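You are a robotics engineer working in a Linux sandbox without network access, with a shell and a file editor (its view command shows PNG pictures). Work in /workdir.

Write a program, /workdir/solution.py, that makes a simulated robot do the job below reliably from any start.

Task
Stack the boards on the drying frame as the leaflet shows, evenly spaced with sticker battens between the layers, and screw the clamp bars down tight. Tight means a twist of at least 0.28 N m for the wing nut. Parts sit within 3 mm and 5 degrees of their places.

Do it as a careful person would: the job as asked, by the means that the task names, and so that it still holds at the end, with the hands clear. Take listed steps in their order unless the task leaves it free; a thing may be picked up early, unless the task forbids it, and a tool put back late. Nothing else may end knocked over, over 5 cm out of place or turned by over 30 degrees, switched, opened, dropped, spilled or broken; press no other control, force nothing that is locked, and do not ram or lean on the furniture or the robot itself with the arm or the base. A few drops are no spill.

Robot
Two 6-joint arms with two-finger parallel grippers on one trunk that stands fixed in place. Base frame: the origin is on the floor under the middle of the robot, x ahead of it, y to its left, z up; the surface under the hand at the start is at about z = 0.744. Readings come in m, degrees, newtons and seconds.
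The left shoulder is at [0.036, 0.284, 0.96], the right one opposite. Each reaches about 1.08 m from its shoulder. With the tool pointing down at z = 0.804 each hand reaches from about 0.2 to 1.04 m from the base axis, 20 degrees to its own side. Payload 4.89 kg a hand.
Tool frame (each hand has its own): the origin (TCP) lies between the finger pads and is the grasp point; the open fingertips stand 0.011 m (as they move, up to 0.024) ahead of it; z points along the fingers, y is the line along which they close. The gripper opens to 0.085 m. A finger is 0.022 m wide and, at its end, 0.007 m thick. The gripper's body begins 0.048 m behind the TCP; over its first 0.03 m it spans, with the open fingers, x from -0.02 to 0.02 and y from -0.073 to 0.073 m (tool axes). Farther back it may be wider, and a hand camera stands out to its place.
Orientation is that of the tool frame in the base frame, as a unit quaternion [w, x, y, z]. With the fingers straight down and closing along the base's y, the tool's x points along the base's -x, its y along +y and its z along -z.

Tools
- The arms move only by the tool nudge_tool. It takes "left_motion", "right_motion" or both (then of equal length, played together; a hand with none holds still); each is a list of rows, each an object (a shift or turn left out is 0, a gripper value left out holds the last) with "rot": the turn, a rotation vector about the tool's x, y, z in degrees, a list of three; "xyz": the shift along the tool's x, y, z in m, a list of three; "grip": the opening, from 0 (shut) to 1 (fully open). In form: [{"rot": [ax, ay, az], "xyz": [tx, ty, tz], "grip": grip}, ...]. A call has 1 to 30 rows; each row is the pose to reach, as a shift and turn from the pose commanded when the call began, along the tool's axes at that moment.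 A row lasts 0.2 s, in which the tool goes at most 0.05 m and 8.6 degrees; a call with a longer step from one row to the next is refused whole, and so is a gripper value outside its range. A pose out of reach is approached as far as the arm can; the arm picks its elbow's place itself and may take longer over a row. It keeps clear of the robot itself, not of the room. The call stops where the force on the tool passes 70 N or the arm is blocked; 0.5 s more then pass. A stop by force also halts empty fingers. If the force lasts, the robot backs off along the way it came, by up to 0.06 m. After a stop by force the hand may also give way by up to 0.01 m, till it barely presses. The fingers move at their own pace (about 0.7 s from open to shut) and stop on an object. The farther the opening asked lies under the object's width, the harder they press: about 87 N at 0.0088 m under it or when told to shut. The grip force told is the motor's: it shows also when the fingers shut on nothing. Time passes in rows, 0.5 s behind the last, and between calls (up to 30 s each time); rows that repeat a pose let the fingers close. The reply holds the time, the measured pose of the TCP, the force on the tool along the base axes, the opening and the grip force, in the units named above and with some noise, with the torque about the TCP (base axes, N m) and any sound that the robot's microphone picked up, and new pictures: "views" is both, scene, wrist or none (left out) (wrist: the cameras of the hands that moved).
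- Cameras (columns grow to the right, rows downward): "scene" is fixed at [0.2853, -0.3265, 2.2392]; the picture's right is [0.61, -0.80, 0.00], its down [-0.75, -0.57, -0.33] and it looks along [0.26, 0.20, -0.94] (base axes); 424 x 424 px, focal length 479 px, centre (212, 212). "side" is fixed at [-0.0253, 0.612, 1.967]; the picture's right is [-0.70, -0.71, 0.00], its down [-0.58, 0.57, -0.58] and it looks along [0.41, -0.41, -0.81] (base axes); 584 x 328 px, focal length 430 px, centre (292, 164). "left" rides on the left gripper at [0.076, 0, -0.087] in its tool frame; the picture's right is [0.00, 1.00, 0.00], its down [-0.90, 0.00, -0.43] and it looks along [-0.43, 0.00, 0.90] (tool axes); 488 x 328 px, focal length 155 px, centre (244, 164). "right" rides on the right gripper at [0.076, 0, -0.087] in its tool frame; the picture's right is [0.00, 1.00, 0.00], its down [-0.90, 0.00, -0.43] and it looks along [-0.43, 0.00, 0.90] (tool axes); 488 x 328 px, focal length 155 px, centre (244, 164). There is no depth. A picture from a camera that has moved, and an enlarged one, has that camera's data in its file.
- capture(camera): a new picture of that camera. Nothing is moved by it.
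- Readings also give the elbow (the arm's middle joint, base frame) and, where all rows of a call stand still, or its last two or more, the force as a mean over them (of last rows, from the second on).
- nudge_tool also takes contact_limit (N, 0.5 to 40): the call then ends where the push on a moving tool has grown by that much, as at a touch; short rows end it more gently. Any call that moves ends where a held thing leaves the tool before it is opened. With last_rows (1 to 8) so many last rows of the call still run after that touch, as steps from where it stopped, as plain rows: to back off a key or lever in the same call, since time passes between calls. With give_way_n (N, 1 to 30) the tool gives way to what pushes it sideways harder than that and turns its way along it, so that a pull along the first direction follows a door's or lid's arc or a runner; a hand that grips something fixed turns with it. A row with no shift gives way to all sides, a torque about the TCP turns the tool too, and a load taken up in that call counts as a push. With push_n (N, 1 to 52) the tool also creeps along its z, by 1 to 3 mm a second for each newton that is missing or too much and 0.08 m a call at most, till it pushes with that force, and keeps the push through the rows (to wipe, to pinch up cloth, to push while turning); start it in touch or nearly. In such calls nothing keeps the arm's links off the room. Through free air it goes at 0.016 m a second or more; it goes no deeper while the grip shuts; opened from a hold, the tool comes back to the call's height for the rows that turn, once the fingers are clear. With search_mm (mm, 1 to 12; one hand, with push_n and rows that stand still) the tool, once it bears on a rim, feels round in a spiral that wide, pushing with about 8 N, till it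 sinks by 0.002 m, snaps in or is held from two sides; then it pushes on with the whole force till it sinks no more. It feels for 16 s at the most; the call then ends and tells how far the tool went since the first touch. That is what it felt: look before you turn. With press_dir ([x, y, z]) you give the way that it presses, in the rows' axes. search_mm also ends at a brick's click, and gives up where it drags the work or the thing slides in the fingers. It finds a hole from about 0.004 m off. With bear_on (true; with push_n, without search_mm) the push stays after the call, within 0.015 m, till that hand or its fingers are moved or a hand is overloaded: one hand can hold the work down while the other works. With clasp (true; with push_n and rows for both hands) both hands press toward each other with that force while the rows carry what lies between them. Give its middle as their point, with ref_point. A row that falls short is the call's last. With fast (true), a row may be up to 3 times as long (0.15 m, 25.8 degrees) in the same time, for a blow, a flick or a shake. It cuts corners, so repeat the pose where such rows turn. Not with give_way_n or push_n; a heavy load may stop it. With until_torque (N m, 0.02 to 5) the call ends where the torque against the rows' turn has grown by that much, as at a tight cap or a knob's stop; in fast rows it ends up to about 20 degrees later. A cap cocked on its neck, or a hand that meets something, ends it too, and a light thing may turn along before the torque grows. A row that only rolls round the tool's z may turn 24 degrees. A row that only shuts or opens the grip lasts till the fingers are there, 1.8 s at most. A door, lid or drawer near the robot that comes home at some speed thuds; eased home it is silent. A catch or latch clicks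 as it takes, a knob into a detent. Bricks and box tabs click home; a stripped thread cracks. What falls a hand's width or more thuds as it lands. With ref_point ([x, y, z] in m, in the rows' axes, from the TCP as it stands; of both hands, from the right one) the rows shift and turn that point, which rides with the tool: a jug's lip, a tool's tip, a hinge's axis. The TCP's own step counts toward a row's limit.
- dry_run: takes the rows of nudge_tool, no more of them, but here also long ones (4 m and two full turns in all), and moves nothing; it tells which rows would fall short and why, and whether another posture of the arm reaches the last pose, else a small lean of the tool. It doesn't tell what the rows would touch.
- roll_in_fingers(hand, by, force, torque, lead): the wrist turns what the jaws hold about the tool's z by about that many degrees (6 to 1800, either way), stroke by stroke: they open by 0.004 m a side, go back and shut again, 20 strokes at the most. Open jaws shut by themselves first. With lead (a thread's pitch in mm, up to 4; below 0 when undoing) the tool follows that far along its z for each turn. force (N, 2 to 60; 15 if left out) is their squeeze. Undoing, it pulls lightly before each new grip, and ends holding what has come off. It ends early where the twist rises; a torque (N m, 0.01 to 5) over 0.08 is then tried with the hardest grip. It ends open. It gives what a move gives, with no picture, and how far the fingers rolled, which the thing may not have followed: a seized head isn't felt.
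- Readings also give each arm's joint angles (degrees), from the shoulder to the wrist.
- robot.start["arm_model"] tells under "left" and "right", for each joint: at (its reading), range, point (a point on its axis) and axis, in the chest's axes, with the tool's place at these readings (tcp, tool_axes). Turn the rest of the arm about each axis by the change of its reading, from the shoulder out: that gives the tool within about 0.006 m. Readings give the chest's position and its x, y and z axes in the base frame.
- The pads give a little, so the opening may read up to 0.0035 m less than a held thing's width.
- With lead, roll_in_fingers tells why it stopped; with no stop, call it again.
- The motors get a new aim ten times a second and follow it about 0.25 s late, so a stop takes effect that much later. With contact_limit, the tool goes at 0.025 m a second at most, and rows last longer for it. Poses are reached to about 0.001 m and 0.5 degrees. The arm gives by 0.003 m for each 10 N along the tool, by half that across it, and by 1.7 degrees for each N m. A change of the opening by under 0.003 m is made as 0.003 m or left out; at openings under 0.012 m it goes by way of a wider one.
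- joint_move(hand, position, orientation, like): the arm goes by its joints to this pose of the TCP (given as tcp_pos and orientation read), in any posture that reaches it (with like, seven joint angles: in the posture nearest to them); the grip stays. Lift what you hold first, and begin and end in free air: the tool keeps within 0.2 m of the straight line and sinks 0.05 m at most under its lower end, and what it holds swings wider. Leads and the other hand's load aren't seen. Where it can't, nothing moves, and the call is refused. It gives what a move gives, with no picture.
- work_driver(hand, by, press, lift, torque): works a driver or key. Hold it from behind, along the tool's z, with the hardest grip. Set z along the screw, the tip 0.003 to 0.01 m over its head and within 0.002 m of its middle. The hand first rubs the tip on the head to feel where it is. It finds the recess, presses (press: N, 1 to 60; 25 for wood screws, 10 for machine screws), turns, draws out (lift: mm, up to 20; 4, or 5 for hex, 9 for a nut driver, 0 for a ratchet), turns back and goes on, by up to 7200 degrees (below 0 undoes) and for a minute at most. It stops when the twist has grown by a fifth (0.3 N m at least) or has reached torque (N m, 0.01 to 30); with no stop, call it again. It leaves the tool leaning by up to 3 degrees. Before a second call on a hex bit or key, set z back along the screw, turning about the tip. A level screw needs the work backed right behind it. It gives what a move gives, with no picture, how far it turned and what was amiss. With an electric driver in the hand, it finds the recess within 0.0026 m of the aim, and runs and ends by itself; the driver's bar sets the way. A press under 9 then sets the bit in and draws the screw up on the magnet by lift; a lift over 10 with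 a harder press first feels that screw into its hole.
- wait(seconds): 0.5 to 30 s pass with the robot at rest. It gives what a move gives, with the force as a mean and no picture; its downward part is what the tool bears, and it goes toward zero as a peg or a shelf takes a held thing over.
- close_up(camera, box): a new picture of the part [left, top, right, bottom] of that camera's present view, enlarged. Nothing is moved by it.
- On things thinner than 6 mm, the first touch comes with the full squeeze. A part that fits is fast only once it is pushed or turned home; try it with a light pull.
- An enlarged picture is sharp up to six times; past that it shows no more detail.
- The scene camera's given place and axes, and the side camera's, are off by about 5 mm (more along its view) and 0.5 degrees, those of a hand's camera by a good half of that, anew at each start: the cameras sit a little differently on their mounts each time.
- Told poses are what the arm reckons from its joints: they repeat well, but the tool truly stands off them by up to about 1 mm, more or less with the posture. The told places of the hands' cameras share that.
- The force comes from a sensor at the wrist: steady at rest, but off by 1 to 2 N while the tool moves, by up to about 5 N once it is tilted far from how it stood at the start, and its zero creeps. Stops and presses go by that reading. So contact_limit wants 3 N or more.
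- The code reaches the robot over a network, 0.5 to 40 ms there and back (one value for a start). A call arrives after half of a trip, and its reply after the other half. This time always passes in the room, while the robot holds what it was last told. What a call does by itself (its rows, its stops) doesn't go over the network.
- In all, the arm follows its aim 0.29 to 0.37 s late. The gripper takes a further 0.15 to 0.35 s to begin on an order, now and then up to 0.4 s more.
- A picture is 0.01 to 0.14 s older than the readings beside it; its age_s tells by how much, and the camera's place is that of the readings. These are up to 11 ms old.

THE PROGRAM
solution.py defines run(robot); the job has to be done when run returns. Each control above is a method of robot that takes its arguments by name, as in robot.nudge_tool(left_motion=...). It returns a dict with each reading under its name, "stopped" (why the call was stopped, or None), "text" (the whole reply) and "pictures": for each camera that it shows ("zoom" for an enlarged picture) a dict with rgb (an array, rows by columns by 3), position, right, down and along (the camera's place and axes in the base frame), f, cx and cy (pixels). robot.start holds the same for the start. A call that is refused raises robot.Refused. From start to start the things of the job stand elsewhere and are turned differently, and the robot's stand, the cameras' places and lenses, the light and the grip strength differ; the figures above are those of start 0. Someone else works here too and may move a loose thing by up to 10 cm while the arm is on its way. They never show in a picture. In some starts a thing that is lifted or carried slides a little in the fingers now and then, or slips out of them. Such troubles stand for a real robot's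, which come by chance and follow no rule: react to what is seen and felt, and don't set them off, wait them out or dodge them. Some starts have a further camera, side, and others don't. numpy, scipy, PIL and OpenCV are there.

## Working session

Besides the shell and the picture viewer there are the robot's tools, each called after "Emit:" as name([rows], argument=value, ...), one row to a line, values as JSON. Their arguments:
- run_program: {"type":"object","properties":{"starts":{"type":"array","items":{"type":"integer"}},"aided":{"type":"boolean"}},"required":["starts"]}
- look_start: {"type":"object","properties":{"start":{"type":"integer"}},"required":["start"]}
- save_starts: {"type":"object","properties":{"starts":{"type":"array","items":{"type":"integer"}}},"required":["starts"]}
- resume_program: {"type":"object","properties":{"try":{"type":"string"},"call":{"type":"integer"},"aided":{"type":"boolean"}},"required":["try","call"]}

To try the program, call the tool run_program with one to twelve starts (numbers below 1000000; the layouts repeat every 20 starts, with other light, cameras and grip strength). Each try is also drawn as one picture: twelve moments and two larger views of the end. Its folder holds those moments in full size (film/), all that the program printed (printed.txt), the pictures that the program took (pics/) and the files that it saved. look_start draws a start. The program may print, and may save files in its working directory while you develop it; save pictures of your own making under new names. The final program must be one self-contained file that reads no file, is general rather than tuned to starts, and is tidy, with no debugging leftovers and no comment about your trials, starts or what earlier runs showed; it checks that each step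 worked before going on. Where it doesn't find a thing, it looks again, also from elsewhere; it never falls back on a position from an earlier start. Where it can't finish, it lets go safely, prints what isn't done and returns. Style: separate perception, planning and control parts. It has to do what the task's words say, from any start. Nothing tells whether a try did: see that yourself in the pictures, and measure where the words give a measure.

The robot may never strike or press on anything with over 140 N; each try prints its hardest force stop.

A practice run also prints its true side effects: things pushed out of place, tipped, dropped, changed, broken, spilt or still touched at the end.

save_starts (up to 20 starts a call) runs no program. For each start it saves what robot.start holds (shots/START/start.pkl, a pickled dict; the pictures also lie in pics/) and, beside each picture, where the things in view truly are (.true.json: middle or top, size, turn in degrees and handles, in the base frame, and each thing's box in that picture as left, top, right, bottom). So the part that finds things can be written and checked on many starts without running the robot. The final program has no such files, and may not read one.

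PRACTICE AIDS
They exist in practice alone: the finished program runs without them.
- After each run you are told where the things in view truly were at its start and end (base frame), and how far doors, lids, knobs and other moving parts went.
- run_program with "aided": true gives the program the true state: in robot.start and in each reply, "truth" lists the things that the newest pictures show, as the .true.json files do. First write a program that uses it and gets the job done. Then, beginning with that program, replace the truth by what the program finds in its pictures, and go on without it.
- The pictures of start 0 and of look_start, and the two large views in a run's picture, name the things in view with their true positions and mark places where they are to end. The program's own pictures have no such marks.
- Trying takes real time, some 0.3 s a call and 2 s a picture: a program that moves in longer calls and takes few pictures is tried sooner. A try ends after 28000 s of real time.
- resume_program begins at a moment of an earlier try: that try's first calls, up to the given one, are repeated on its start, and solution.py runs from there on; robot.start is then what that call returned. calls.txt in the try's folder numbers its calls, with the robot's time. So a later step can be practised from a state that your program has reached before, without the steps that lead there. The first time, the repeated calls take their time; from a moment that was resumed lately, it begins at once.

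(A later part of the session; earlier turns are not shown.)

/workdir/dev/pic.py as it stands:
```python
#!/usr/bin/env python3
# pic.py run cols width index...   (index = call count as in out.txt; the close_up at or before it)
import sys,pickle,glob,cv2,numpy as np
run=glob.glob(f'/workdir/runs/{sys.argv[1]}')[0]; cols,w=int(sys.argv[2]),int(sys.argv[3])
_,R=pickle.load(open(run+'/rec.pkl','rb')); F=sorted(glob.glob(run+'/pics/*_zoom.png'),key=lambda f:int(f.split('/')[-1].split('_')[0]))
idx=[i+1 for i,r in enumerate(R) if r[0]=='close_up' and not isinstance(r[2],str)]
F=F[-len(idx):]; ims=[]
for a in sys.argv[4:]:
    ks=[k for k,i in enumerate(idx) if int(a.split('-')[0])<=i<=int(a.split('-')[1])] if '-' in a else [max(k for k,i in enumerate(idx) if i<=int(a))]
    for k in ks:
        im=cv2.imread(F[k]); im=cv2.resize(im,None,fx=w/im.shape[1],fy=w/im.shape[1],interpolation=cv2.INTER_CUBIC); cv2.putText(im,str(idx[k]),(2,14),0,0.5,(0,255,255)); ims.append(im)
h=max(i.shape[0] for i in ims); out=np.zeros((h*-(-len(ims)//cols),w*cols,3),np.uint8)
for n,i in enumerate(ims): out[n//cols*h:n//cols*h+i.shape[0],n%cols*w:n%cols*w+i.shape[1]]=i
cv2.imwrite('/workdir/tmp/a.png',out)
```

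Emit:
run_program(starts=[103,106,110,111])

```text
start 103: the program ran to its end; ended at 1157 s after 743 calls; force stops 0; side effects: none; picture: runs/028_start103/film.png
truly, at the start (base frame, m): drying frame middle [0.647, 0.017, 0.819], turned -83.0 degrees; dark board middle [0.353, 0.389, 0.748], turned 101.0 degrees; dark board middle [0.667, 0.417, 0.748], turned -83.0 degrees; dark board middle [0.452, -0.394, 0.748], turned -85.0 degrees; sticker batten middle [0.57, -0.314, 0.746], turned -81.0 degrees; sticker batten middle [0.645, -0.302, 0.746], turned -82.0 degrees; orange board middle [0.442, 0.323, 0.748], turned -86.0 degrees; orange board middle [0.604, 0.351, 0.748], turned -86.0 degrees; orange board middle [0.832, 0.418, 0.748], turned -85.0 degrees; sticker batten middle [0.69, -0.307, 0.746], turned -84.0 degrees; sticker batten middle [0.736, -0.276, 0.746], turned -83.0 degrees; pale board middle [0.521, 0.392, 0.748], turned -79.0 degrees; pale board middle [0.764, 0.352, 0.748], turned -80.0 degrees; pale board middle [0.515, -0.382, 0.748], turned -86.0 degrees; clamp bar middle [0.809, -0.322, 0.75], turned -84.0 degrees; clamp bar middle [0.852, -0.215, 0.75], turned 98.0 degrees
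truly, at the end (base frame, m): drying frame middle [0.647, 0.017, 0.819], turned -83.0 degrees; dark board middle [0.648, 0.017, 0.794], turned 97.0 degrees; dark board middle [0.586, 0.01, 0.794], turned -83.0 degrees; dark board middle [0.709, 0.024, 0.794], turned -83.0 degrees; sticker batten middle [0.57, -0.314, 0.746], turned -81.0 degrees; sticker batten middle [0.635, 0.126, 0.81], turned 7.0 degrees; orange board middle [0.588, 0.01, 0.826], turned -84.0 degrees; orange board middle [0.648, 0.017, 0.826], turned -83.0 degrees; orange board middle [0.435, 0.348, 0.748], turned -82.0 degrees; sticker batten middle [0.69, -0.307, 0.746], turned -84.0 degrees; sticker batten middle [0.66, -0.092, 0.81], turned 7.0 degrees; pale board middle [0.521, 0.392, 0.748], turned -79.0 degrees; pale board middle [0.764, 0.352, 0.748], turned -80.0 degrees; pale board middle [0.515, -0.382, 0.748], turned -86.0 degrees; clamp bar middle [0.811, -0.322, 0.75], turned -83.0 degrees; clamp bar middle [0.852, -0.215, 0.75], turned 98.0 degrees
Setback: the dark board was hemmed in
Setback: the dark board slipped out of the fingers
Setback: the sticker batten was hemmed in
Setback: the sticker batten slipped out of the fingers
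Setback: the orange board slipped out of the fingers
Setback: the orange board slipped out of the fingers
Setback: the orange board does not go down into its place
Setback: the orange board does not go down into its place
Setback: the orange board does not go down into its place
Setback: the orange board does not go down into its place
Setback: the orange board does not go down into its place
Setback: the orange board does not go down into its place
Setback: the orange board does not go down into its place
Setback: the orange board slipped out of the fingers
Giving up: the orange board slipped out of the fingers
Not done. Not in place: orange board, orange board, sticker batten, sticker batten, pale board, pale board, pale board, clamp bar, clamp bar, wing nut, wing nut, wing nut, wing nut. Wing nuts not tight: 4.

start 106: the program ran to its end; ended at 997 s after 501 calls; force stops 0; side effects: none; picture: runs/028_start106/film.png
truly, at the start (base frame, m): drying frame middle [0.491, -0.078, 0.828], turned -94.0 degrees; dark board middle [0.28, 0.268, 0.757], turned -96.0 degrees; dark board middle [0.565, 0.319, 0.757], turned 89.0 degrees; dark board middle [0.28, -0.435, 0.757], turned 89.0 degrees; sticker batten middle [0.416, -0.378, 0.755], turned -95.0 degrees; sticker batten middle [0.469, -0.438, 0.755], turned -94.0 degrees; orange board middle [0.357, 0.309, 0.757], turned -89.0 degrees; orange board middle [0.503, 0.28, 0.757], turned -91.0 degrees; orange board middle [0.726, 0.28, 0.757], turned -97.0 degrees; sticker batten middle [0.526, -0.404, 0.755], turned -91.0 degrees; sticker batten middle [0.574, -0.396, 0.755], turned -91.0 degrees; pale board middle [0.443, 0.31, 0.757], turned -92.0 degrees; pale board middle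 [0.642, 0.281, 0.757], turned -95.0 degrees; pale board middle [0.354, -0.408, 0.757], turned -92.0 degrees; clamp bar middle [0.635, -0.408, 0.759], turned -95.0 degrees; clamp bar middle [0.698, -0.398, 0.759], turned -91.0 degrees
truly, at the end (base frame, m): drying frame middle [0.491, -0.078, 0.828], turned -94.0 degrees; dark board middle [0.491, -0.079, 0.803], turned -95.0 degrees; dark board middle [0.429, -0.073, 0.803], turned 85.0 degrees; dark board middle [0.553, -0.083, 0.803], turned -94.0 degrees; sticker batten middle [0.483, -0.188, 0.819], turned -5.0 degrees; sticker batten middle [0.499, 0.031, 0.851], turned -4.0 degrees; orange board middle [0.429, -0.074, 0.835], turned -95.0 degrees; orange board middle [0.491, -0.079, 0.835], turned -94.0 degrees; orange board middle [0.553, -0.084, 0.835], turned -94.0 degrees; sticker batten middle [0.499, 0.031, 0.819], turned -5.0 degrees; sticker batten middle [0.483, -0.188, 0.851], turned -5.0 degrees; pale board middle [0.443, 0.31, 0.757], turned -92.0 degrees; pale board middle [0.642, 0.281, 0.757], turned -95.0 degrees; pale board middle [0.354, -0.408, 0.757], turned -92.0 degrees; clamp bar middle [0.635, -0.408, 0.759], turned -95.0 degrees; clamp bar middle [0.698, -0.398, 0.759], turned -91.0 degrees
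Setback: the dark board was hemmed in
Setback: the dark board slipped out of the fingers
Setback: the sticker batten was hemmed in
Setback: the sticker batten slipped out of the fingers
Setback: the sticker batten slipped out of the fingers
Setback: the sticker batten slipped out of the fingers
Giving up: no sticker batten was found that the fingers can get at
Not done. Not in place: sticker batten, pale board, pale board, pale board, clamp bar, clamp bar, wing nut, wing nut, wing nut, wing nut. Wing nuts not tight: 4.

start 110: the program ran to its end; ended at 462 s after 241 calls; force stops 0; side effects: dr stick is still touched; picture: runs/028_start110/film.png
truly, at the start (base frame, m): drying frame middle [0.593, 0.067, 0.816], turned -101.0 degrees; dark board middle [0.467, 0.448, 0.746], turned -102.0 degrees; dark board middle [0.756, 0.404, 0.746], turned -103.0 degrees; dark board middle [0.34, -0.212, 0.746], turned -96.0 degrees; sticker batten middle [0.476, -0.259, 0.744], turned 81.0 degrees; sticker batten middle [0.533, -0.241, 0.744], turned -98.0 degrees; orange board middle [0.538, 0.408, 0.746], turned -98.0 degrees; orange board middle [0.68, 0.392, 0.746], turned -101.0 degrees; orange board middle [0.901, 0.329, 0.746], turned -102.0 degrees; sticker batten middle [0.578, -0.3, 0.744], turned -102.0 degrees; sticker batten middle [0.632, -0.287, 0.744], turned -101.0 degrees; pale board middle [0.607, 0.406, 0.746], turned -101.0 degrees; pale board middle [0.815, 0.265, 0.746], turned -104.0 degrees; pale board middle [0.402, -0.257, 0.746], turned -101.0 degrees; clamp bar middle [0.693, -0.279, 0.748], turned -100.0 degrees; clamp bar middle [0.755, -0.279, 0.748], turned 77.0 degrees
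truly, at the end (base frame, m): drying frame middle [0.593, 0.067, 0.816], turned -101.0 degrees; dark board middle [0.594, 0.067, 0.792], turned -101.0 degrees; dark board middle [0.532, 0.078, 0.792], turned -101.0 degrees; dark board middle [0.654, 0.054, 0.792], turned -101.0 degrees; sticker batten middle [0.615, 0.175, 0.808], turned 169.0 degrees; sticker batten middle [0.572, -0.041, 0.808], turned -11.0 degrees; orange board middle [0.538, 0.408, 0.746], turned -98.0 degrees; orange board middle [0.68, 0.392, 0.746], turned -101.0 degrees; orange board middle [0.901, 0.329, 0.746], turned -102.0 degrees; sticker batten middle [0.578, -0.3, 0.744], turned -102.0 degrees; sticker batten middle [0.613, 0.174, 0.906], turned -11.0 degrees; pale board middle [0.607, 0.406, 0.746], turned -101.0 degrees; pale board middle [0.815, 0.265, 0.746], turned -104.0 degrees; pale board middle [0.402, -0.257, 0.746], turned -101.0 degrees; clamp bar middle [0.693, -0.279, 0.748], turned -100.0 degrees; clamp bar middle [0.755, -0.279, 0.748], turned 77.0 degrees
Setback: the dark board was hemmed in
Setback: the sticker batten slipped out of the fingers
Setback: the sticker batten does not go down into its place
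Setback: there is no free place for the sticker batten
Setback: there is no free place for the sticker batten
Setback: there is no free place for the sticker batten
Setback: there is no free place for the sticker batten
Setback: there is no free place for the sticker batten
Setback: there is no free place for the sticker batten
Setback: there is no free place for the sticker batten
Setback: there is no free place for the sticker batten
Giving up: there is no free place for the sticker batten
Setback: there is no free place for the sticker batten
Setback: there is no free place for the sticker batten
Setback: there is no free place for the sticker batten
Setback: there is no free place for the sticker batten
Setback: there is no free place for the sticker batten
Setback: there is no free place for the sticker batten
Setback: there is no free place for the sticker batten
Setback: there is no free place for the sticker batten
Setback: there is no free place for the sticker batten
Setback: there is no free place for the sticker batten
The hands could not be cleared: there is no free place for the sticker batten
Not done. Not in place: sticker batten, orange board, orange board, orange board, sticker batten, sticker batten, pale board, pale board, pale board, clamp bar, clamp bar, wing nut, wing nut, wing nut, wing nut. Wing nuts not tight: 4.

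start 111: the program ran to its end; ended at 321 s after 156 calls; force stops 0; side effects: dr board is still touched; picture: runs/028_start111/film.png
truly, at the start (base frame, m): drying frame middle [0.537, -0.024, 0.818], turned -95.0 degrees; dark board middle [0.359, 0.353, 0.747], turned -91.0 degrees; dark board middle [0.662, 0.381, 0.747], turned -94.0 degrees; dark board middle [0.311, -0.395, 0.747], turned -94.0 degrees; sticker batten middle [0.45, -0.342, 0.745], turned -94.0 degrees; sticker batten middle [0.492, -0.363, 0.745], turned -95.0 degrees; orange board middle [0.446, 0.332, 0.747], turned -94.0 degrees; orange board middle [0.594, 0.297, 0.747], turned -94.0 degrees; orange board middle [0.803, 0.294, 0.747], turned -92.0 degrees; sticker batten middle [0.562, -0.332, 0.745], turned -97.0 degrees; sticker batten middle [0.617, -0.34, 0.745], turned -94.0 degrees; pale board middle [0.505, 0.319, 0.747], turned -95.0 degrees; pale board middle [0.723, 0.306, 0.747], turned -96.0 degrees; pale board middle [0.382, -0.364, 0.747], turned -91.0 degrees; clamp bar middle [0.675, -0.346, 0.749], turned 92.0 degrees; clamp bar middle [0.775, -0.397, 0.749], turned -98.0 degrees
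truly, at the end (base frame, m): drying frame middle [0.537, -0.025, 0.818], turned -95.0 degrees; dark board middle [0.537, -0.025, 0.793], turned -95.0 degrees; dark board middle [0.662, 0.236, 0.929], turned -100.0 degrees; dark board middle [0.475, -0.019, 0.793], turned -94.0 degrees; sticker batten middle [0.45, -0.342, 0.745], turned -94.0 degrees; sticker batten middle [0.492, -0.363, 0.745], turned -95.0 degrees; orange board middle [0.446, 0.332, 0.747], turned -94.0 degrees; orange board middle [0.594, 0.297, 0.747], turned -94.0 degrees; orange board middle [0.803, 0.294, 0.747], turned -92.0 degrees; sticker batten middle [0.562, -0.332, 0.745], turned -97.0 degrees; sticker batten middle [0.617, -0.34, 0.745], turned -94.0 degrees; pale board middle [0.505, 0.319, 0.747], turned -95.0 degrees; pale board middle [0.723, 0.306, 0.747], turned -96.0 degrees; pale board middle [0.382, -0.364, 0.747], turned -91.0 degrees; clamp bar middle [0.675, -0.346, 0.749], turned 92.0 degrees; clamp bar middle [0.775, -0.397, 0.749], turned -98.0 degrees
Setback: the dark board was hemmed in
Setback: the dark board slipped out of the fingers
Setback: there is no free place for the dark board
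Setback: there is no free place for the dark board
Setback: there is no free place for the dark board
Setback: there is no free place for the dark board
Setback: there is no free place for the dark board
Setback: there is no free place for the dark board
Setback: there is no free place for the dark board
Setback: there is no free place for the dark board
Setback: there is no free place for the dark board
Setback: there is no free place for the dark board
Giving up: there is no free place for the dark board
Setback: there is no free place for the dark board
Setback: there is no free place for the dark board
Setback: there is no free place for the dark board
Setback: there is no free place for the dark board
Setback: there is no free place for the dark board
Setback: there is no free place for the dark board
Setback: there is no free place for the dark board
Setback: there is no free place for the dark board
Setback: there is no free place for the dark board
Setback: there is no free place for the dark board
The hands could not be cleared: there is no free place for the dark board
Not done. Not in place: dark board, sticker batten, sticker batten, orange board, orange board, orange board, sticker batten, sticker batten, pale board, pale board, pale board, clamp bar, clamp bar, wing nut, wing nut, wing nut, wing nut. Wing nuts not tight: 4.
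```

```bash
cd /workdir; for r in 103 106 110 111; do echo == $r; grep -a "INJECT\|fallen\|TRACED\|drag\|put down\|END\|DROPPED" runs/028_start$r/out.txt | grep -v "INJECT" | sed 's/np.float64//g; s/array//g; s/  */ /g' | cut -c1-150 | head -42; done
```

```text
== 103
[42 110s] drag dark board [-0.0014 0.0069 0. ] 4.93 5.0 True
[67 151s] drag dark board [0.007 0.0008 0. ] 4.93 3.7938123704284585 True
[67 151s] drag dark board [0.007 0.0008 0. ] 4.93 3.7938123704284585 True
[71 166s] dragged [-2.7 0.1 9. ] [0.1 6.5 0.4]mm [-0.09 0.08 -0.01]deg
[79 178s] TRACED dark board (([0.674 , 0.4183, 0.0083]), ([ 0.0015, -0.0025, 1. ]))
[89 191s] DROPPED [0.6747 0.4182 0.9291]
[96 201s] fallen dark board 0.99 0.98 0.67 [0.6716 0.4285 0.009 ] [ 0.0037 -0.01 0.9999] [ 2.8 -0.1 -5.1]mm [-0.56 3.77 0.48]deg
[96 201s] TRACED dark board (([0.6716, 0.4285, 0.009 ]), ([ 0.0037, -0.01 , 0.9999]))
[152 293s] drag sticker batten [0.0069 0.0009 0. ] 3.970641946960425 3.5363823319822023 True
[152 293s] drag sticker batten [0.0069 0.0009 0. ] 3.970641946960425 3.5363823319822023 True
[157 312s] dragged [-4. -0.8 10.8] [-0.2 6.6 0.1]mm [0.16 0.01 0.05]deg
[165 325s] TRACED sticker batten (([ 0.7426, -0.2747, 0.0071]), ([ 0.0039, -0.0014, 1. ]))
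[177 344s] DROPPED [ 0.7351 -0.2127 0.9384]
[184 353s] fallen sticker batten 0.97 0.96 0.8 [ 0.7334 -0.237 0.0397] [ 0.2628 -0.0258 0.9645] [8.2 0.8 3.7]mm [-1.38 -0.54 0.58]deg
[184 353s] TRACED sticker batten (([ 0.7334, -0.237 , 0.0397]), ([ 0.2628, -0.0258, 0.9645]))
[280 508s] DROPPED [0.4412 0.3229 0.7795]
[287 519s] fallen orange board 1.0 1.0 0.79 [0.443 0.3259 0.0088] [ 0.0012 -0.0056 1. ] [ 2.5 -0.3 -6.1]mm [-0.33 3.81 -0.15]deg
[287 519s] TRACED orange board (([0.443 , 0.3259, 0.0088]), ([ 0.0012, -0.0056, 1. ]))
[303 543s] DROPPED [0.5858 0.0105 0.8391]
[310 553s] fallen orange board 0.35 0.48 0.33 [ 0.5949 -0.1018 0.1156] [ 0.7495 -0.6311 0.1998] [-9.9 -3.3 1.6]mm [-70.43 -2.36 0.65]deg
[310 553s] fallen orange board 0.32 0.4 0.31 [0.6041 0.1732 0.0381] [-0.8743 0.224 0.4306] [-9.4 1.8 -3.6]mm [30.21 -1.42 -1.19]deg
[310 553s] fallen orange board 0.94 1.0 0.7 [0.8219 0.2788 0.0401] [-0.8167 -0.5564 0.1533] [ 1.5 -8.7 -2.2]mm [-74.83 0.21 0.38]deg
[310 553s] TRACED orange board None
[365 630s] put down [0.4351 0.3399 0.7387] [-0.0004 0.0015 -1. ] 100
[427 713s] put down [0.4346 0.3406 0.7387] [-0.0006 0.0015 -1. ] 100
[487 796s] put down [0.4349 0.3406 0.7387] [-0.0011 0.0074 -1. ] 100
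[547 878s] put down [0.435 0.3402 0.7387] [-0.0002 0.0003 -1. ] 100
[607 960s] put down [0.4349 0.3408 0.7387] [ 0.0003 -0.0044 -1. ] 100
[665 1042s] put down [0.4348 0.3401 0.7387] [ 0.0005 -0.0013 -1. ] 100
[723 1123s] put down [0.4349 0.3409 0.7387] [ 0.0003 -0.0011 -1. ] 100
[742 1152s] DROPPED [0.4355 0.3407 0.9208]
[743 1157s] END real 870 cpu 83
== 106
[41 109s] drag dark board [0.0007 0.007 0. ] 4.93 5.0 True
[67 156s] drag dark board [ 0.014 -0.0003 0. ] 4.0600000000000005 -0.9554658553826088 True
[67 156s] drag dark board [ 0.014 -0.0003 0. ] 4.0600000000000005 -0.9554658553826088 True
[72 176s] dragged [-6.2 0.4 10.4] [ 0. 13.6 0.1]mm [ 0.16 -0. -0.07]deg
[80 188s] TRACED dark board (([0.5774, 0.3195, 0.0083]), ([-0.0039, 0.0006, 1. ]))
[90 202s] DROPPED [0.5765 0.319 0.9393]
[97 213s] fallen dark board 0.97 0.93 0.61 [0.5779 0.3244 0.0086] [-0.0009 -0.0086 1. ] [-2.7 -0.7 -5.3]mm [-0.49 -4.31 -0.07]deg
[97 213s] TRACED dark board (([0.5779, 0.3244, 0.0086]), ([-0.0009, -0.0086, 1. ]))
[155 306s] drag sticker batten [0.0011 0.014 0. ] 4.332193893080364 3.8157329046291837 True
[155 306s] drag sticker batten [0.0011 0.014 0. ] 4.332193893080364 3.8157329046291837 True
[159 321s] dragged [ 0.4 -3. 9.1] [12.9 0.9 0.3]mm [-0.25 -0.07 0.15]deg
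[167 333s] TRACED sticker batten (([ 0.4171, -0.3646, 0.0068]), ([ 0.0016, -0.0013, 1. ]))
[177 352s] DROPPED [ 0.4171 -0.3645 0.8727]
[184 363s] fallen sticker batten 1.0 1.0 0.83 [ 0.4181 -0.3635 0.007 ] [0.0022 0.0109 0.9999] [ 3.1 0.2 -5.2]mm [ 0.62 4.8 -0.15]deg
[184 363s] TRACED sticker batten (([ 0.4181, -0.3635, 0.007 ]), ([0.0022, 0.0109, 0.9999]))
[194 383s] DROPPED [ 0.4181 -0.3641 0.8561]
[201 394s] fallen sticker batten 1.0 1.0 0.83 [ 0.4177 -0.3612 0.007 ] [0.002 0.0091 1. ] [ 0.2 0.7 -5.1]mm [0.54 3.21 0.63]deg
[201 394s] TRACED sticker batten (([ 0.4177, -0.3612, 0.007 ]), ([0.002 , 0.0091, 1. ]))
[382 704s] DROPPED [0.5001 0.0317 0.8611]
[391 728s] fallen sticker batten 0.33 0.29 0.3 [0.3734 0.0644 0.0606] [0.8949 0.413 0.1692] [-18.4 9. -2.6]mm [68.53 -0.83 1.09]deg
[391 728s] fallen sticker batten 0.6 1.0 0.46 [ 0.3717 -0.2371 0.0983] [0.905 0.2143 0.3675] [ 0.3 -0.5 -4.8]mm [28.49 -0.47 -0.74]deg
[391 728s] fallen sticker batten 0.35 0.4 0.32 [0.7736 0.0066 0.0096] [-0.6442 0.2508 0.7226] [ 9. 3.8 -11.7]mm [19.4 -1.51 -0.05]deg
[391 728s] TRACED sticker batten None
[444 875s] fallen sticker batten 0.43 0.78 0.38 [0.5816 0.0079 0.1197] [ 0.705 -0.6171 0.3494] [-8.1 1.5 -1.8]mm [-60.79 0.3 -0.21]deg
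[444 875s] fallen sticker batten 0.4 0.63 0.32 [0.6174 0.0251 0.0922] [ 0.7063 -0.5373 0.4609] [-16.9 -9. -6.4]mm [-48.36 -1.97 0.27]deg
[444 875s] fallen sticker batten 0.45 0.55 0.32 [0.4084 0.0605 0.081 ] [0.7816 0.0186 0.6235] [ 4.9 -0.7 -2.5]mm [1.72 0.18 0.01]deg
[444 875s] TRACED sticker batten None
[452 890s] fallen sticker batten 0.58 0.55 0.44 [ 0.3335 -0.3996 0.0461] [-0.1442 0.9813 0.1278] [-5.7 18.6 2.3]mm [82.87 -2.38 -0.75]deg
[452 890s] fallen sticker batten 0.71 0.67 0.61 [ 0.4769 -0.1791 0.0975] [ 0.1344 -0.021 0.9907] [-19.9 -5.1 -6.9]mm [-1.26 3.98 -0.23]deg
[452 890s] fallen sticker batten 0.69 0.51 0.52 [ 0.3771 -0.3741 0.0222] [0.2694 0.9629 0.0142] [ 7.5 18.8 0.4]mm [88.28 -1.26 -3.27]deg
[452 890s] TRACED sticker batten None
[458 902s] fallen sticker batten 0.56 0.54 0.5 [ 0.7903 -0.1591 -0.0419] [ 0.7323 -0.3632 0.576 ] [ 4.4 -10.8 -11.9]mm [-31.73 0.03 0.5 ]deg
[458 902s] fallen sticker batten 0.34 0.38 0.32 [ 0.7943 -0.3383 0.0334] [0.9831 0.1118 0.1446] [11. 0.9 -4.6]mm [29.95 -2.02 -0.97]deg
[458 902s] fallen sticker batten 0.57 0.61 0.42 [ 0.8874 -0.2884 0.0536] [-0.8329 0.523 0.1807] [ 6.8 14.8 -9.9]mm [75.1 -3.5 -1.03]deg
[458 902s] TRACED sticker batten None
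[464 914s] fallen sticker batten 0.42 0.53 0.33 [ 0.8571 -0.3091 0.1015] [0.5803 0.4823 0.6562] [ 15. 9.1 -13. ]mm [37.67 2.7 1.08]deg
[464 914s] fallen sticker batten 0.45 0.37 0.35 [ 0.9357 -0.0042 -0.0068] [ 0.7389 -0.0113 0.6737] [ 4. -1.1 -15.2]mm [-1.68 2.33 -0.61]deg
[464 914s] fallen sticker batten 0.35 0.4 0.34 [ 0.7778 -0.1154 0.0374] [ 0.9986 -0.0262 0.0461] [ 4.4 -8.5 -16.3]mm [-32.35 -0.87 -0.41]deg
[464 914s] TRACED sticker batten None
[470 927s] fallen sticker batten 0.51 0.51 0.4 [ 0.6345 0.1733 -0.0044] [0.668 0.3798 0.6399] [ -8.2 3.6 -12.7]mm [31.14 2.02 -0.04]deg
[470 927s] fallen sticker batten 0.69 0.22 0.49 [0.5508 0.145 0.1141] [ 0.7398 -0.5926 0.3186] [-1.4 -7.1 -1.5]mm [-58.15 -5.98 0.66]deg
[470 927s] fallen sticker batten 0.52 0.6 0.48 [0.3755 0.0974 0.0019] [-0.8888 0.4513 -0.0798] [24. 6.2 2.2]mm [101.55 -0.12 -1.29]deg
== 110
[42 110s] drag dark board [0.0014 0.0069 0. ] 4.93 5.0 True
[69 152s] drag dark board [ 0.0068 -0.0015 0. ] 4.93 4.655023256679232 True
[69 152s] drag dark board [ 0.0068 -0.0015 0. ] 4.93 4.655023256679232 True
[73 167s] dragged [-3.2 0.7 9.8] [0.9 6.9 0.6]mm [0.02 0.16 0.27]deg
[81 179s] TRACED dark board (([0.7623, 0.4018, 0.0085]), ([-0.0008, -0.0014, 1. ]))
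[134 272s] drag sticker batten [0.001 0.0069 0. ] 4.93 5.0 True
[160 316s] drag sticker batten [0.0011 0.0069 0. ] 4.93 5.0 True
[173 336s] DROPPED [0.6145 0.174 0.9262]
[182 361s] fallen sticker batten 0.71 0.58 0.67 [ 0.6298 -0.1482 0.0992] [ 0.8453 -0.196 0.497 ] [-4.4 -3. -0.9]mm [-18.74 -0.31 1.74]deg
[182 361s] fallen sticker batten 0.49 0.42 0.42 [ 0.6011 -0.1268 0.0747] [0.6204 0.7814 0.0676] [6. 2.3 1.2]mm [85.55 0.1 0.85]deg
[182 361s] fallen sticker batten 0.39 0.56 0.33 [0.5027 0.1934 0.0904] [-0.9066 -0.3929 0.1538] [-13.4 -10.5 -2. ]mm [-67.6 0.38 -0.35]deg
[182 361s] TRACED sticker batten None
[189 380s] drag sticker batten [0.0014 0.0069 0. ] 3.672044605984952 3.742044605984952 True
[241 462s] END real 382 cpu 82
== 111
[42 110s] drag dark board [0.0001 0.007 0. ] 4.93 5.0 True
[67 152s] drag dark board [0.0021 0.0299 0. ] 4.7 -0.9554658553826088 True
[67 152s] drag dark board [0.0021 0.0299 0. ] 4.7 -0.9554658553826088 True
[71 168s] dragged [ 0.6 -4.4 8.4] [28.7 0.8 -0.2]mm [-0.33 -0.15 -0. ]deg
[79 181s] TRACED dark board (([0.6652, 0.4105, 0.0089]), ([ 0.0023, -0.0041, 1. ]))
[89 196s] DROPPED [0.6304 0.1459 0.9435]
[96 207s] fallen dark board 0.49 0.38 0.46 [0.6633 0.2301 0.0226] [0.3963 0.1793 0.9005] [18.6 5.3 -7. ]mm [11.14 2.62 -0.53]deg
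[96 207s] fallen dark board 0.32 0.41 0.28 [0.6834 0.2949 0.091 ] [-0.9063 0.3578 0.225 ] [10.6 10.3 -1.3]mm [58.93 -0.52 -0.31]deg
[96 207s] fallen dark board 0.55 0.57 0.42 [ 0.535 -0.0155 0.0314] [-0.2444 -0.0094 0.9696] [ 9. -1.5 -11.6]mm [-0.59 -4.54 0.09]deg
[96 207s] TRACED dark board None
[156 321s] END real 279 cpu 83
```

```bash
cd /workdir && SKIP="would fall short\|touch\|frame \|no free" dev/L 028_start111 96 156 170 | head -30; python3 dev/pic.py 028_start111 3 400 91-96; cp tmp/a.png tmp/b.png;  python3 dev/pic.py 028_start106 3 400 384-391; cp tmp/a.png tmp/c.png; python3 dev/pic.py 028_start103 3 400 305-310;  python3 -c "
import cv2,numpy as np; cv2.imwrite('tmp/a.png',np.vstack([cv2.imread(f'tmp/{x}.png') for x in 'bca']))"
```

```text
[96 207s] fallen dark board 0.49 0.38 0.46 [0.6633 0.2301 0.0226] [0.3963 0.1793 0.9005] [18.6 5.3 -7. ]mm [11.14 2.62 -0.53]deg
[96 207s] fallen dark board 0.32 0.41 0.28 [0.6834 0.2949 0.091 ] [-0.9063 0.3578 0.225 ] [10.6 10.3 -1.3]mm [58.93 -0.52 -0.31]deg
[96 207s] fallen dark board 0.55 0.57 0.42 [ 0.535 -0.0155 0.0314] [-0.2444 -0.0094 0.9696] [ 9. -1.5 -11.6]mm [-0.59 -4.54 0.09]deg
[96 207s] TRACED dark board None
[98 213s] RESULT dark board 0.99 1.0 [-0.4 0.2 0. ]mm [ 0. 0. -0.07]deg
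[98 213s] SLOT 1 dark board
[102 226s] inspect dark board [ 0.3086 -0.394 0.7374] -> [ 0.3107 -0.3954 0.7374] 85.7 0.52 True
[110 226s] grasp 4.02 right [-0.046 -0.0019 0.0288] [-0.1034 -0.2518 -0.9623] 0.056 room 0.0023 roll -107
[112 231s] still there 1.0 1.0 [-0. 0.2 -0.9]mm [-0.15 -0.09 0.02]deg
[116 237s] load 0.98 1.0 [ 0.2 0.2 -0.4]mm [ 0. -0.32 0.3 ]deg gap 0.0428
[118 239s] load 0.95 1.0 [0.5 0.2 0.6]mm [0.02 0.27 0.4 ]deg gap 0.0428
[120 245s] load 0.97 1.0 [-0.9 -0. 0.2]mm [-0.02 1.36 0.04]deg gap 0.042
[124 252s] load 0.91 0.88 [ 0.1 -0. -0.5]mm [0.01 0.68 0.15]deg gap 0.042
[127 256s] seat 0.0024 [-0.2 -1.3 2. ] [0.13 0.03 0.03] [ 0.2 -0.6 -2.4]mm [-0.15 -0.39 -0.11]deg
[132 264s] RESULT dark board 1.0 1.0 [-0.3 0.1 0. ]mm [ 0. 0. -0.07]deg
[132 264s] RESULT dark board 0.97 1.0 [0.5 0.2 0. ]mm [0. 0. 0.09]deg
[132 264s] SLOT 2 dark board
[140 285s] inspect dark board [0.6683 0.2345 0.7374] -> [0.6619 0.2355 0.7374] 80.1 0.43 False
[142 289s] inspect dark board [0.6619 0.2355 0.7374] -> [0.6622 0.2354 0.7374] 80.4 0.38 False
[144 293s] inspect dark board [0.6622 0.2354 0.7374] -> [0.6622 0.2355 0.7374] 80.3 0.41 False
[146 297s] inspect dark board [0.6622 0.2355 0.7374] -> [0.6623 0.2354 0.7374] 80.3 0.38 False
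[147 297s] grasp 5.41 left [-0.05 0. 0.0342] [-0. 0. -1.] 0.056 room -0.0003 roll -90
[150 308s] still there 0.48 1.0 [-0. -2.2 0.1]mm [0.14 0.03 0.62]deg
[154 314s] load 0.63 0.02 [ 9. 0.2 26.4]mm [-0.19 7.1 0.29]deg gap 0.0416
[156 321s] load 0.62 0.01 [-0.2 0. -1.4]mm [-0. 0.81 0.01]deg gap 0.0416
[156 321s] END real 279 cpu 83
```

View /workdir/tmp/a.png

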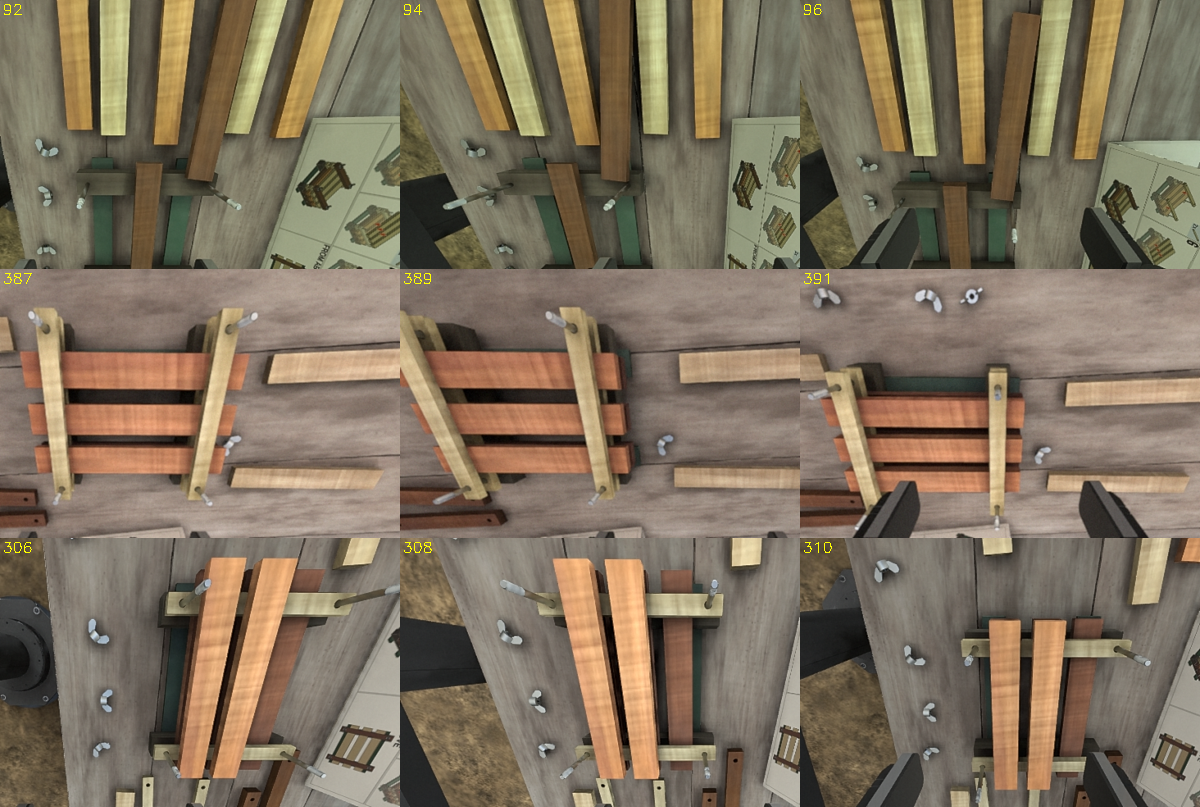

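```bash
cd /workdir && ls && wc -l src/* && cat src/a_head.py src/b_geom.py src/c_models.py
```

```text
dev
pics
runs
shots
solution.py
src
start0
tmp
    17 src/a_head.py
   161 src/b_geom.py
   200 src/c_models.py
   195 src/d_see.py
   344 src/e_find.py
   347 src/f_plan.py
   235 src/g_control.py
   294 src/h_scout.py
   301 src/i_job.py
  2094 total
"""Build the drying stack: boards, sticker battens, clamp bars and wing nuts.

The file has five parts: geometry and models, perception, planning, control, and the job itself.
Lengths are in metres and angles in degrees; a pose is a 4 x 4 matrix.
"""
import copy
import itertools
from dataclasses import dataclass
from functools import lru_cache

import cv2
import numpy as np
from scipy import ndimage
from scipy.linalg import block_diag
from scipy.spatial.distance import cdist
from scipy.spatial.transform import Rotation


# ======================================================================================
# Geometry
# ======================================================================================

UP = np.array([0.0, 0.0, 1.0])


def make_pose(position=(0, 0, 0), axes=None):
    pose = np.eye(4)
    pose[:3, 3] = position
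    if axes is not None:
        pose[:3, :3] = axes
    return pose


def shift(x=0.0, y=0.0, z=0.0):
    return make_pose((x, y, z))


def turn(x=0.0, y=0.0, z=0.0):
    """The pose that turns by a rotation vector."""
    return make_pose(axes=cv2.Rodrigues(np.radians([x, y, z]))[0])


def step_pose(step):
    """The pose for three shifts and three turns."""
    return shift(*step[:3]) @ turn(*step[3:])


def turn_about(point, rotation):
    return shift(*point) @ turn(*rotation) @ shift(*-point)


def inverse(pose):
    return make_pose(-pose[:3, :3].T @ pose[:3, 3], pose[:3, :3].T)


def apply(pose, points):
    return np.asarray(points) @ pose[:3, :3].T + pose[:3, 3]


def rotation_vector(pose):
    return np.degrees(Rotation.from_matrix(pose[:3, :3]).as_rotvec())


def heading(vector):
    return np.degrees(np.arctan2(vector[1], vector[0]))


def wrap(angle, period=360.0):
    return (angle + period / 2) % period - period / 2


def unit(vector):
    return vector / np.maximum(np.linalg.norm(vector, axis=-1, keepdims=True), 1e-12)


def angle_between(a, b):
    return np.degrees(np.arccos(np.clip(unit(a) @ unit(b), -1, 1)))


def swing_between(a, b):
    """The rotation vector that takes one direction to another."""
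    return angle_between(a, b) * unit(np.cross(a, b))


def flat_distance(a, b):
    """The distance of two poses, seen from above."""
    return np.linalg.norm(a[:2, 3] - b[:2, 3])


def circle(radius, centre=(0, 0), count=24):
    angles = np.arange(count) * 2 * np.pi / count
    return np.c_[np.cos(angles), np.sin(angles)] * radius + centre


class Prism:
    """A convex outline (anticlockwise), drawn out along z and then posed."""

    def __init__(self, outline, bottom, top, pose=np.eye(4), round_wall=False):
        outline = np.asarray(outline, float)
        count = len(outline)
        low = apply(pose, np.c_[outline, np.full(count, bottom)])
        high = apply(pose, np.c_[outline, np.full(count, top)])
        axis = pose[:3, 2]
        walls = unit(np.cross(np.roll(low, -1, 0) - low, axis))
        self.corners = np.vstack([low, high])
        self.normals = np.vstack([walls, -axis, axis])
        self.offsets = np.r_[(walls * low).sum(1), -axis @ low[0], axis @ high[0]]
        self.edges = []  # start, end, the normals of both faces, seen only as an outline
        for i in range(count):
            after = (i + 1) % count
            self.edges += [(low[i], low[after], walls[i], -axis, False),
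                           (high[i], high[after], walls[i], axis, False),
                           (low[i], high[i], walls[i - 1], walls[i], round_wall)]

    def clearance(self, points):
        """A lower bound for each point's distance; negative inside."""
        return (points @ self.normals.T - self.offsets).max(1)

    def hides(self, points, eye, margin):
        """Which points have the prism, grown by the margin, between them and the eye."""
        outside = points @ self.normals.T - self.offsets - margin
        slope = (eye - points) @ self.normals.T
        slope = np.where(np.abs(slope) < 1e-12, 1e-12, slope)
        crossing = -outside / slope
        enter = np.where(slope < 0, crossing, 0).max(1)
        leave = np.where(slope > 0, crossing, 1).min(1)
        return enter < leave


def block(x, y, z, pose=np.eye(4)):
    """A box, from its three (low, high) spans."""
    return Prism([(x[0], y[0]), (x[1], y[0]), (x[1], y[1]), (x[0], y[1])], *z, pose)


def cylinder(radius, z, centre=(0, 0), pose=np.eye(4), count=24):
    return Prism(circle(radius, centre, count), *z, pose, round_wall=True)


def span(size, middle=0.0):
    return middle - size / 2, middle + size / 2


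def hole_rim(radius, centre, z, normal):
    """The edges of a round hole in a level face."""
    ring = np.c_[circle(radius, centre), np.full(24, z)]
    return [(a, b, normal, normal, False) for a, b in zip(ring, np.roll(ring, -1, 0))]


class Shape:
    """A rigid thing made of prisms, with points spread along its edges."""

    def __init__(self, prisms, rims=(), spacing=0.005):
        self.prisms = prisms
        self.corners = np.vstack([prism.corners for prism in prisms])
        rows = []
        for start, end, face_a, face_b, outline in itertools.chain(rims, *(p.edges for p in prisms)):
            length = np.linalg.norm(end - start)
            count = int(max(1, length / spacing, min(16, 2.5 * length / spacing)))
            for share in (np.arange(count) + 0.5) / count:
                rows.append(np.r_[start + share * (end - start), (end - start) / length, face_a, face_b, outline])
        rows = np.array(rows)
        self.points, self.tangents, self.face_a, self.face_b = np.split(rows[:, :12], 4, axis=1)
        self.outline_only = rows[:, 12] > 0

    def clearance(self, points):
        return np.min([prism.clearance(points) for prism in self.prisms], axis=0)

    def hides(self, points, eye, margin):
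        return np.any([prism.hides(points, eye, margin) for prism in self.prisms], axis=0)

    def edges_seen_from(self, eye):
        """The indices of the edge points that show from a place in the shape's own frame."""
        rays = unit(eye - self.points)
        facing_a, facing_b = (rays * self.face_a).sum(1), (rays * self.face_b).sum(1)
        plain = np.maximum(facing_a, facing_b) > 0.3  # the edges of a face that is only grazed run together
        index = np.flatnonzero(np.where(self.outline_only, facing_a * facing_b < 0, plain))
        return index[~self.hides(self.points[index], eye, -1e-4)]



# ======================================================================================
# Models
# ======================================================================================

ROD_X, ROD_Y, ROD_TOP = 0.110, 0.105, 0.160  # in the frame's axes: x along the boards, z from the table
RODS = [(x, y) for x in (-ROD_X, ROD_X) for y in (-ROD_Y, ROD_Y)]
STRIP_Y, STRIP_WIDTH, STRIP_TOP = 0.080, 0.040, 0.010
BEARER_TOP = 0.046
BOARD_PITCH = 0.062
BOSS_RADIUS, BOSS_HEIGHT = 0.0091, 0.011
WING = np.array([(7.4, 2.5), (11.1, 2.5), (21.1, 11.8), (21.1, 18.9), (18.3, 21.7), (12.2, 20.8), (6.2, 11)]) / 1000
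UPRIGHT, ON_SIDE, WINGS_DOWN = 0, 90, 125  # the tilts at which a nut comes to rest
THREAD_PITCH = 0.00125
FULL_GAP = 0.085
ROUGH_TABLE_HEIGHT = 0.744


@dataclass(frozen=True, eq=False)
class Kind:
    """A sort of part. Its origin is the middle of its underside; its length runs along x, its width along y."""
    name: str
    length: float
    width: float
    height: float
    shape: Shape
    wood: str = ""


@dataclass(eq=False)
class Body:
    shape: Shape
    pose: np.ndarray
    kind: Kind = None

    @property
    def position(self):
        return self.pose[:3, 3]

    @property
    def middle(self):
        return apply(self.pose, (0, 0, self.kind.height / 2))

    @property
    def corners(self):
        return apply(self.pose, self.shape.corners)

    @property
    def bottom(self):
        return self.corners[:, 2].min()

    @property
    def top(self):
        return self.corners[:, 2].max()

    @property
    def points(self):
        return apply(self.pose, self.shape.points)

    def carried_by(self, pose):
        """This body, given in the axes of something that has that pose."""
        return self.at(pose @ self.pose)

    def at(self, pose):
        return Body(self.shape, pose, self.kind)

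    def clearance(self, points):
        return self.shape.clearance(apply(inverse(self.pose), points))

    def hides(self, points, eye, margin):
        back = inverse(self.pose)
        return self.shape.hides(apply(back, points), apply(back, eye), margin)


def part(kind, pose):
    return Body(kind.shape, pose, kind)


def centred(kind, pose):
    """The part that has its middle at a pose."""
    return part(kind, pose @ shift(z=-kind.height / 2))


def timber_kind(name, wood, length, width, height, holes=()):
    rims = [edge for x in holes for edge in hole_rim(0.005, (x, 0), height, UP) + hole_rim(0.005, (x, 0), 0, -UP)]
    return Kind(name, length, width, height, Shape([block(span(length), span(width), (0, height))], rims), wood)


def nut_kind():
    wings = [Prism(WING, -0.0016, 0.0016, turn(z=side) @ turn(x=90)) for side in (-90, 90)]
    rims = hole_rim(0.0042, (0, 0), BOSS_HEIGHT, UP) + hole_rim(0.0042, (0, 0), 0, -UP)
    shape = Shape([cylinder(BOSS_RADIUS, (0, BOSS_HEIGHT))] + wings, rims, spacing=0.004)
    return Kind("wing nut", 2 * BOSS_RADIUS, 2 * WING[:, 0].max(), WING[:, 1].max(), shape)


def frame_shape():
    prisms = [block(span(0.30), span(STRIP_WIDTH, y), (0, STRIP_TOP)) for y in (-STRIP_Y, STRIP_Y)]
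    prisms += [block(span(0.04, x), span(0.25), (STRIP_TOP, BEARER_TOP)) for x in (-ROD_X, ROD_X)]
    for rod in RODS:
        prisms += [cylinder(0.004, (BEARER_TOP, ROD_TOP - 0.002), rod, count=12),
                   cylinder(0.003, (ROD_TOP - 0.002, ROD_TOP), rod, count=12)]
    return Shape(prisms)


def fingertip(gap):
    """How far the fingertips stand ahead of the TCP at an opening."""
    return np.sqrt(0.0572 ** 2 - (gap / 2 - 0.005) ** 2) - 0.0327


@lru_cache(maxsize=64)
def jaws_shape(gap):
    tip, pad = fingertip(gap), gap / 2
    finger = [(pad, tip - 0.045), (pad + 0.033, tip - 0.045), (pad + 0.013, tip - 0.005), (pad, tip - 0.005)]
    links = [(0.005, -0.082), (0.069, -0.082), (pad + 0.033, tip - 0.045), (pad, tip - 0.045)]
    prisms = [block(span(0.04), span(0.05), (-0.082, -0.05))]
    for side in (turn(z=-90) @ turn(x=90), turn(z=90) @ turn(x=90)):
        prisms += [block((pad, pad + 0.008), (tip - 0.038, tip), span(0.022), side),
                   Prism(finger, -0.009, 0.009, side), Prism(links, -0.02, 0.02, side)]
    return Shape(prisms, spacing=0.008)


DARK, ORANGE, PALE = (timber_kind(f"{wood} board", wood, 0.30, 0.042, 0.018) for wood in ("dark", "orange", "pale"))
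BATTEN = timber_kind("sticker batten", "pale", 0.25, 0.024, 0.014, holes=(-ROD_Y, ROD_Y))
BAR = timber_kind("clamp bar", "dark", 0.25, 0.032, 0.022, holes=(-ROD_Y, ROD_Y))
BOARDS = (DARK, ORANGE, PALE)
NUT = nut_kind()
FRAME = frame_shape()
ROD_TIP = Shape([cylinder(0.004, (-0.008, -0.0025)), cylinder(0.003, (-0.0001, 0))], spacing=0.002)
HOUSING = Shape([block((-0.054, 0.038), span(0.076), (-0.15, -0.084)),  # the gripper's motor and the hand camera
                 block((0.066, 0.099), span(0.028), (-0.125, -0.085))], spacing=0.008)


def resting_nut(spot, yaw, tilt, floor, roll=0.0):
    """A nut on a level floor, with its middle over a spot and its wings tilted toward the yaw."""
    nut = centred(NUT, shift(*spot[:2]) @ turn(z=yaw) @ turn(y=tilt) @ turn(z=roll))
    return nut.carried_by(shift(z=floor - nut.bottom))


def leaflet_slots():
    """The parts in the leaflet's order, posed in the frame's axes."""
    slots, height = [], BEARER_TOP
    for kind in (DARK, BATTEN, ORANGE, BATTEN, PALE, BAR):
        if kind in BOARDS:
            slots += [part(kind, shift(0, y, height)) for y in (0, BOARD_PITCH, -BOARD_PITCH)]
        else:
            slots += [part(kind, shift(x, 0, height) @ turn(z=90)) for x in (-ROD_X, ROD_X)]
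        height += kind.height
    return slots + [part(NUT, shift(*rod, height)) for rod in RODS]


SLOTS = leaflet_slots()


@lru_cache(maxsize=4)
def stack_shape(slots):
    """The frame with the timber in those slots, as one rigid thing."""
    return Shape(FRAME.prisms + [block(span(slot.kind.length), span(slot.kind.width), (0, slot.kind.height), slot.pose)
                                 for slot in slots if slot.kind is not NUT])


class Bench:
    """What is known of the work: the frame, the part in each filled slot (in the frame's axes), the loose parts."""

    def __init__(self):
        self.frame, self.table = None, ROUGH_TABLE_HEIGHT
        self.filled, self.loose = {}, []
        self.strays = []  # parts that fell or lie out of place, each where it was last seen
        self.outline = None  # round the piece of the table that has been seen to bear things
        self.misses = []  # the tool poses of picks that failed

    @property
    def stack(self):
        return [self.frame] + [body.carried_by(self.frame.pose) for body in self.filled.values()]

    @property
    def open_slots(self):
        return [slot for slot in SLOTS if slot not in self.filled]

    @property
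    def ceiling(self):
        return self.table + ROD_TOP + 0.03

    def target(self, slot):
        return slot.carried_by(self.frame.pose)

    def neighbours(self, body):
        return self.stack + [other for other in self.loose + self.strays
                             if other is not body and flat_distance(other.pose, body.pose) < 0.45]

    def forget(self, body):
        self.loose = [other for other in self.loose if other is not body]
        self.strays = [other for other in self.strays if other is not body]

    def misses_on(self, body):
        return sum(body.clearance(apply(pose, [(0, 0, 0.015)]))[0] < 0.01 for pose in self.misses)

    def margin_of(self, points):
        """How far some points stay inside the outline."""
        return min(cv2.pointPolygonTest(self.outline, point[:2].tolist(), True) for point in points)
```

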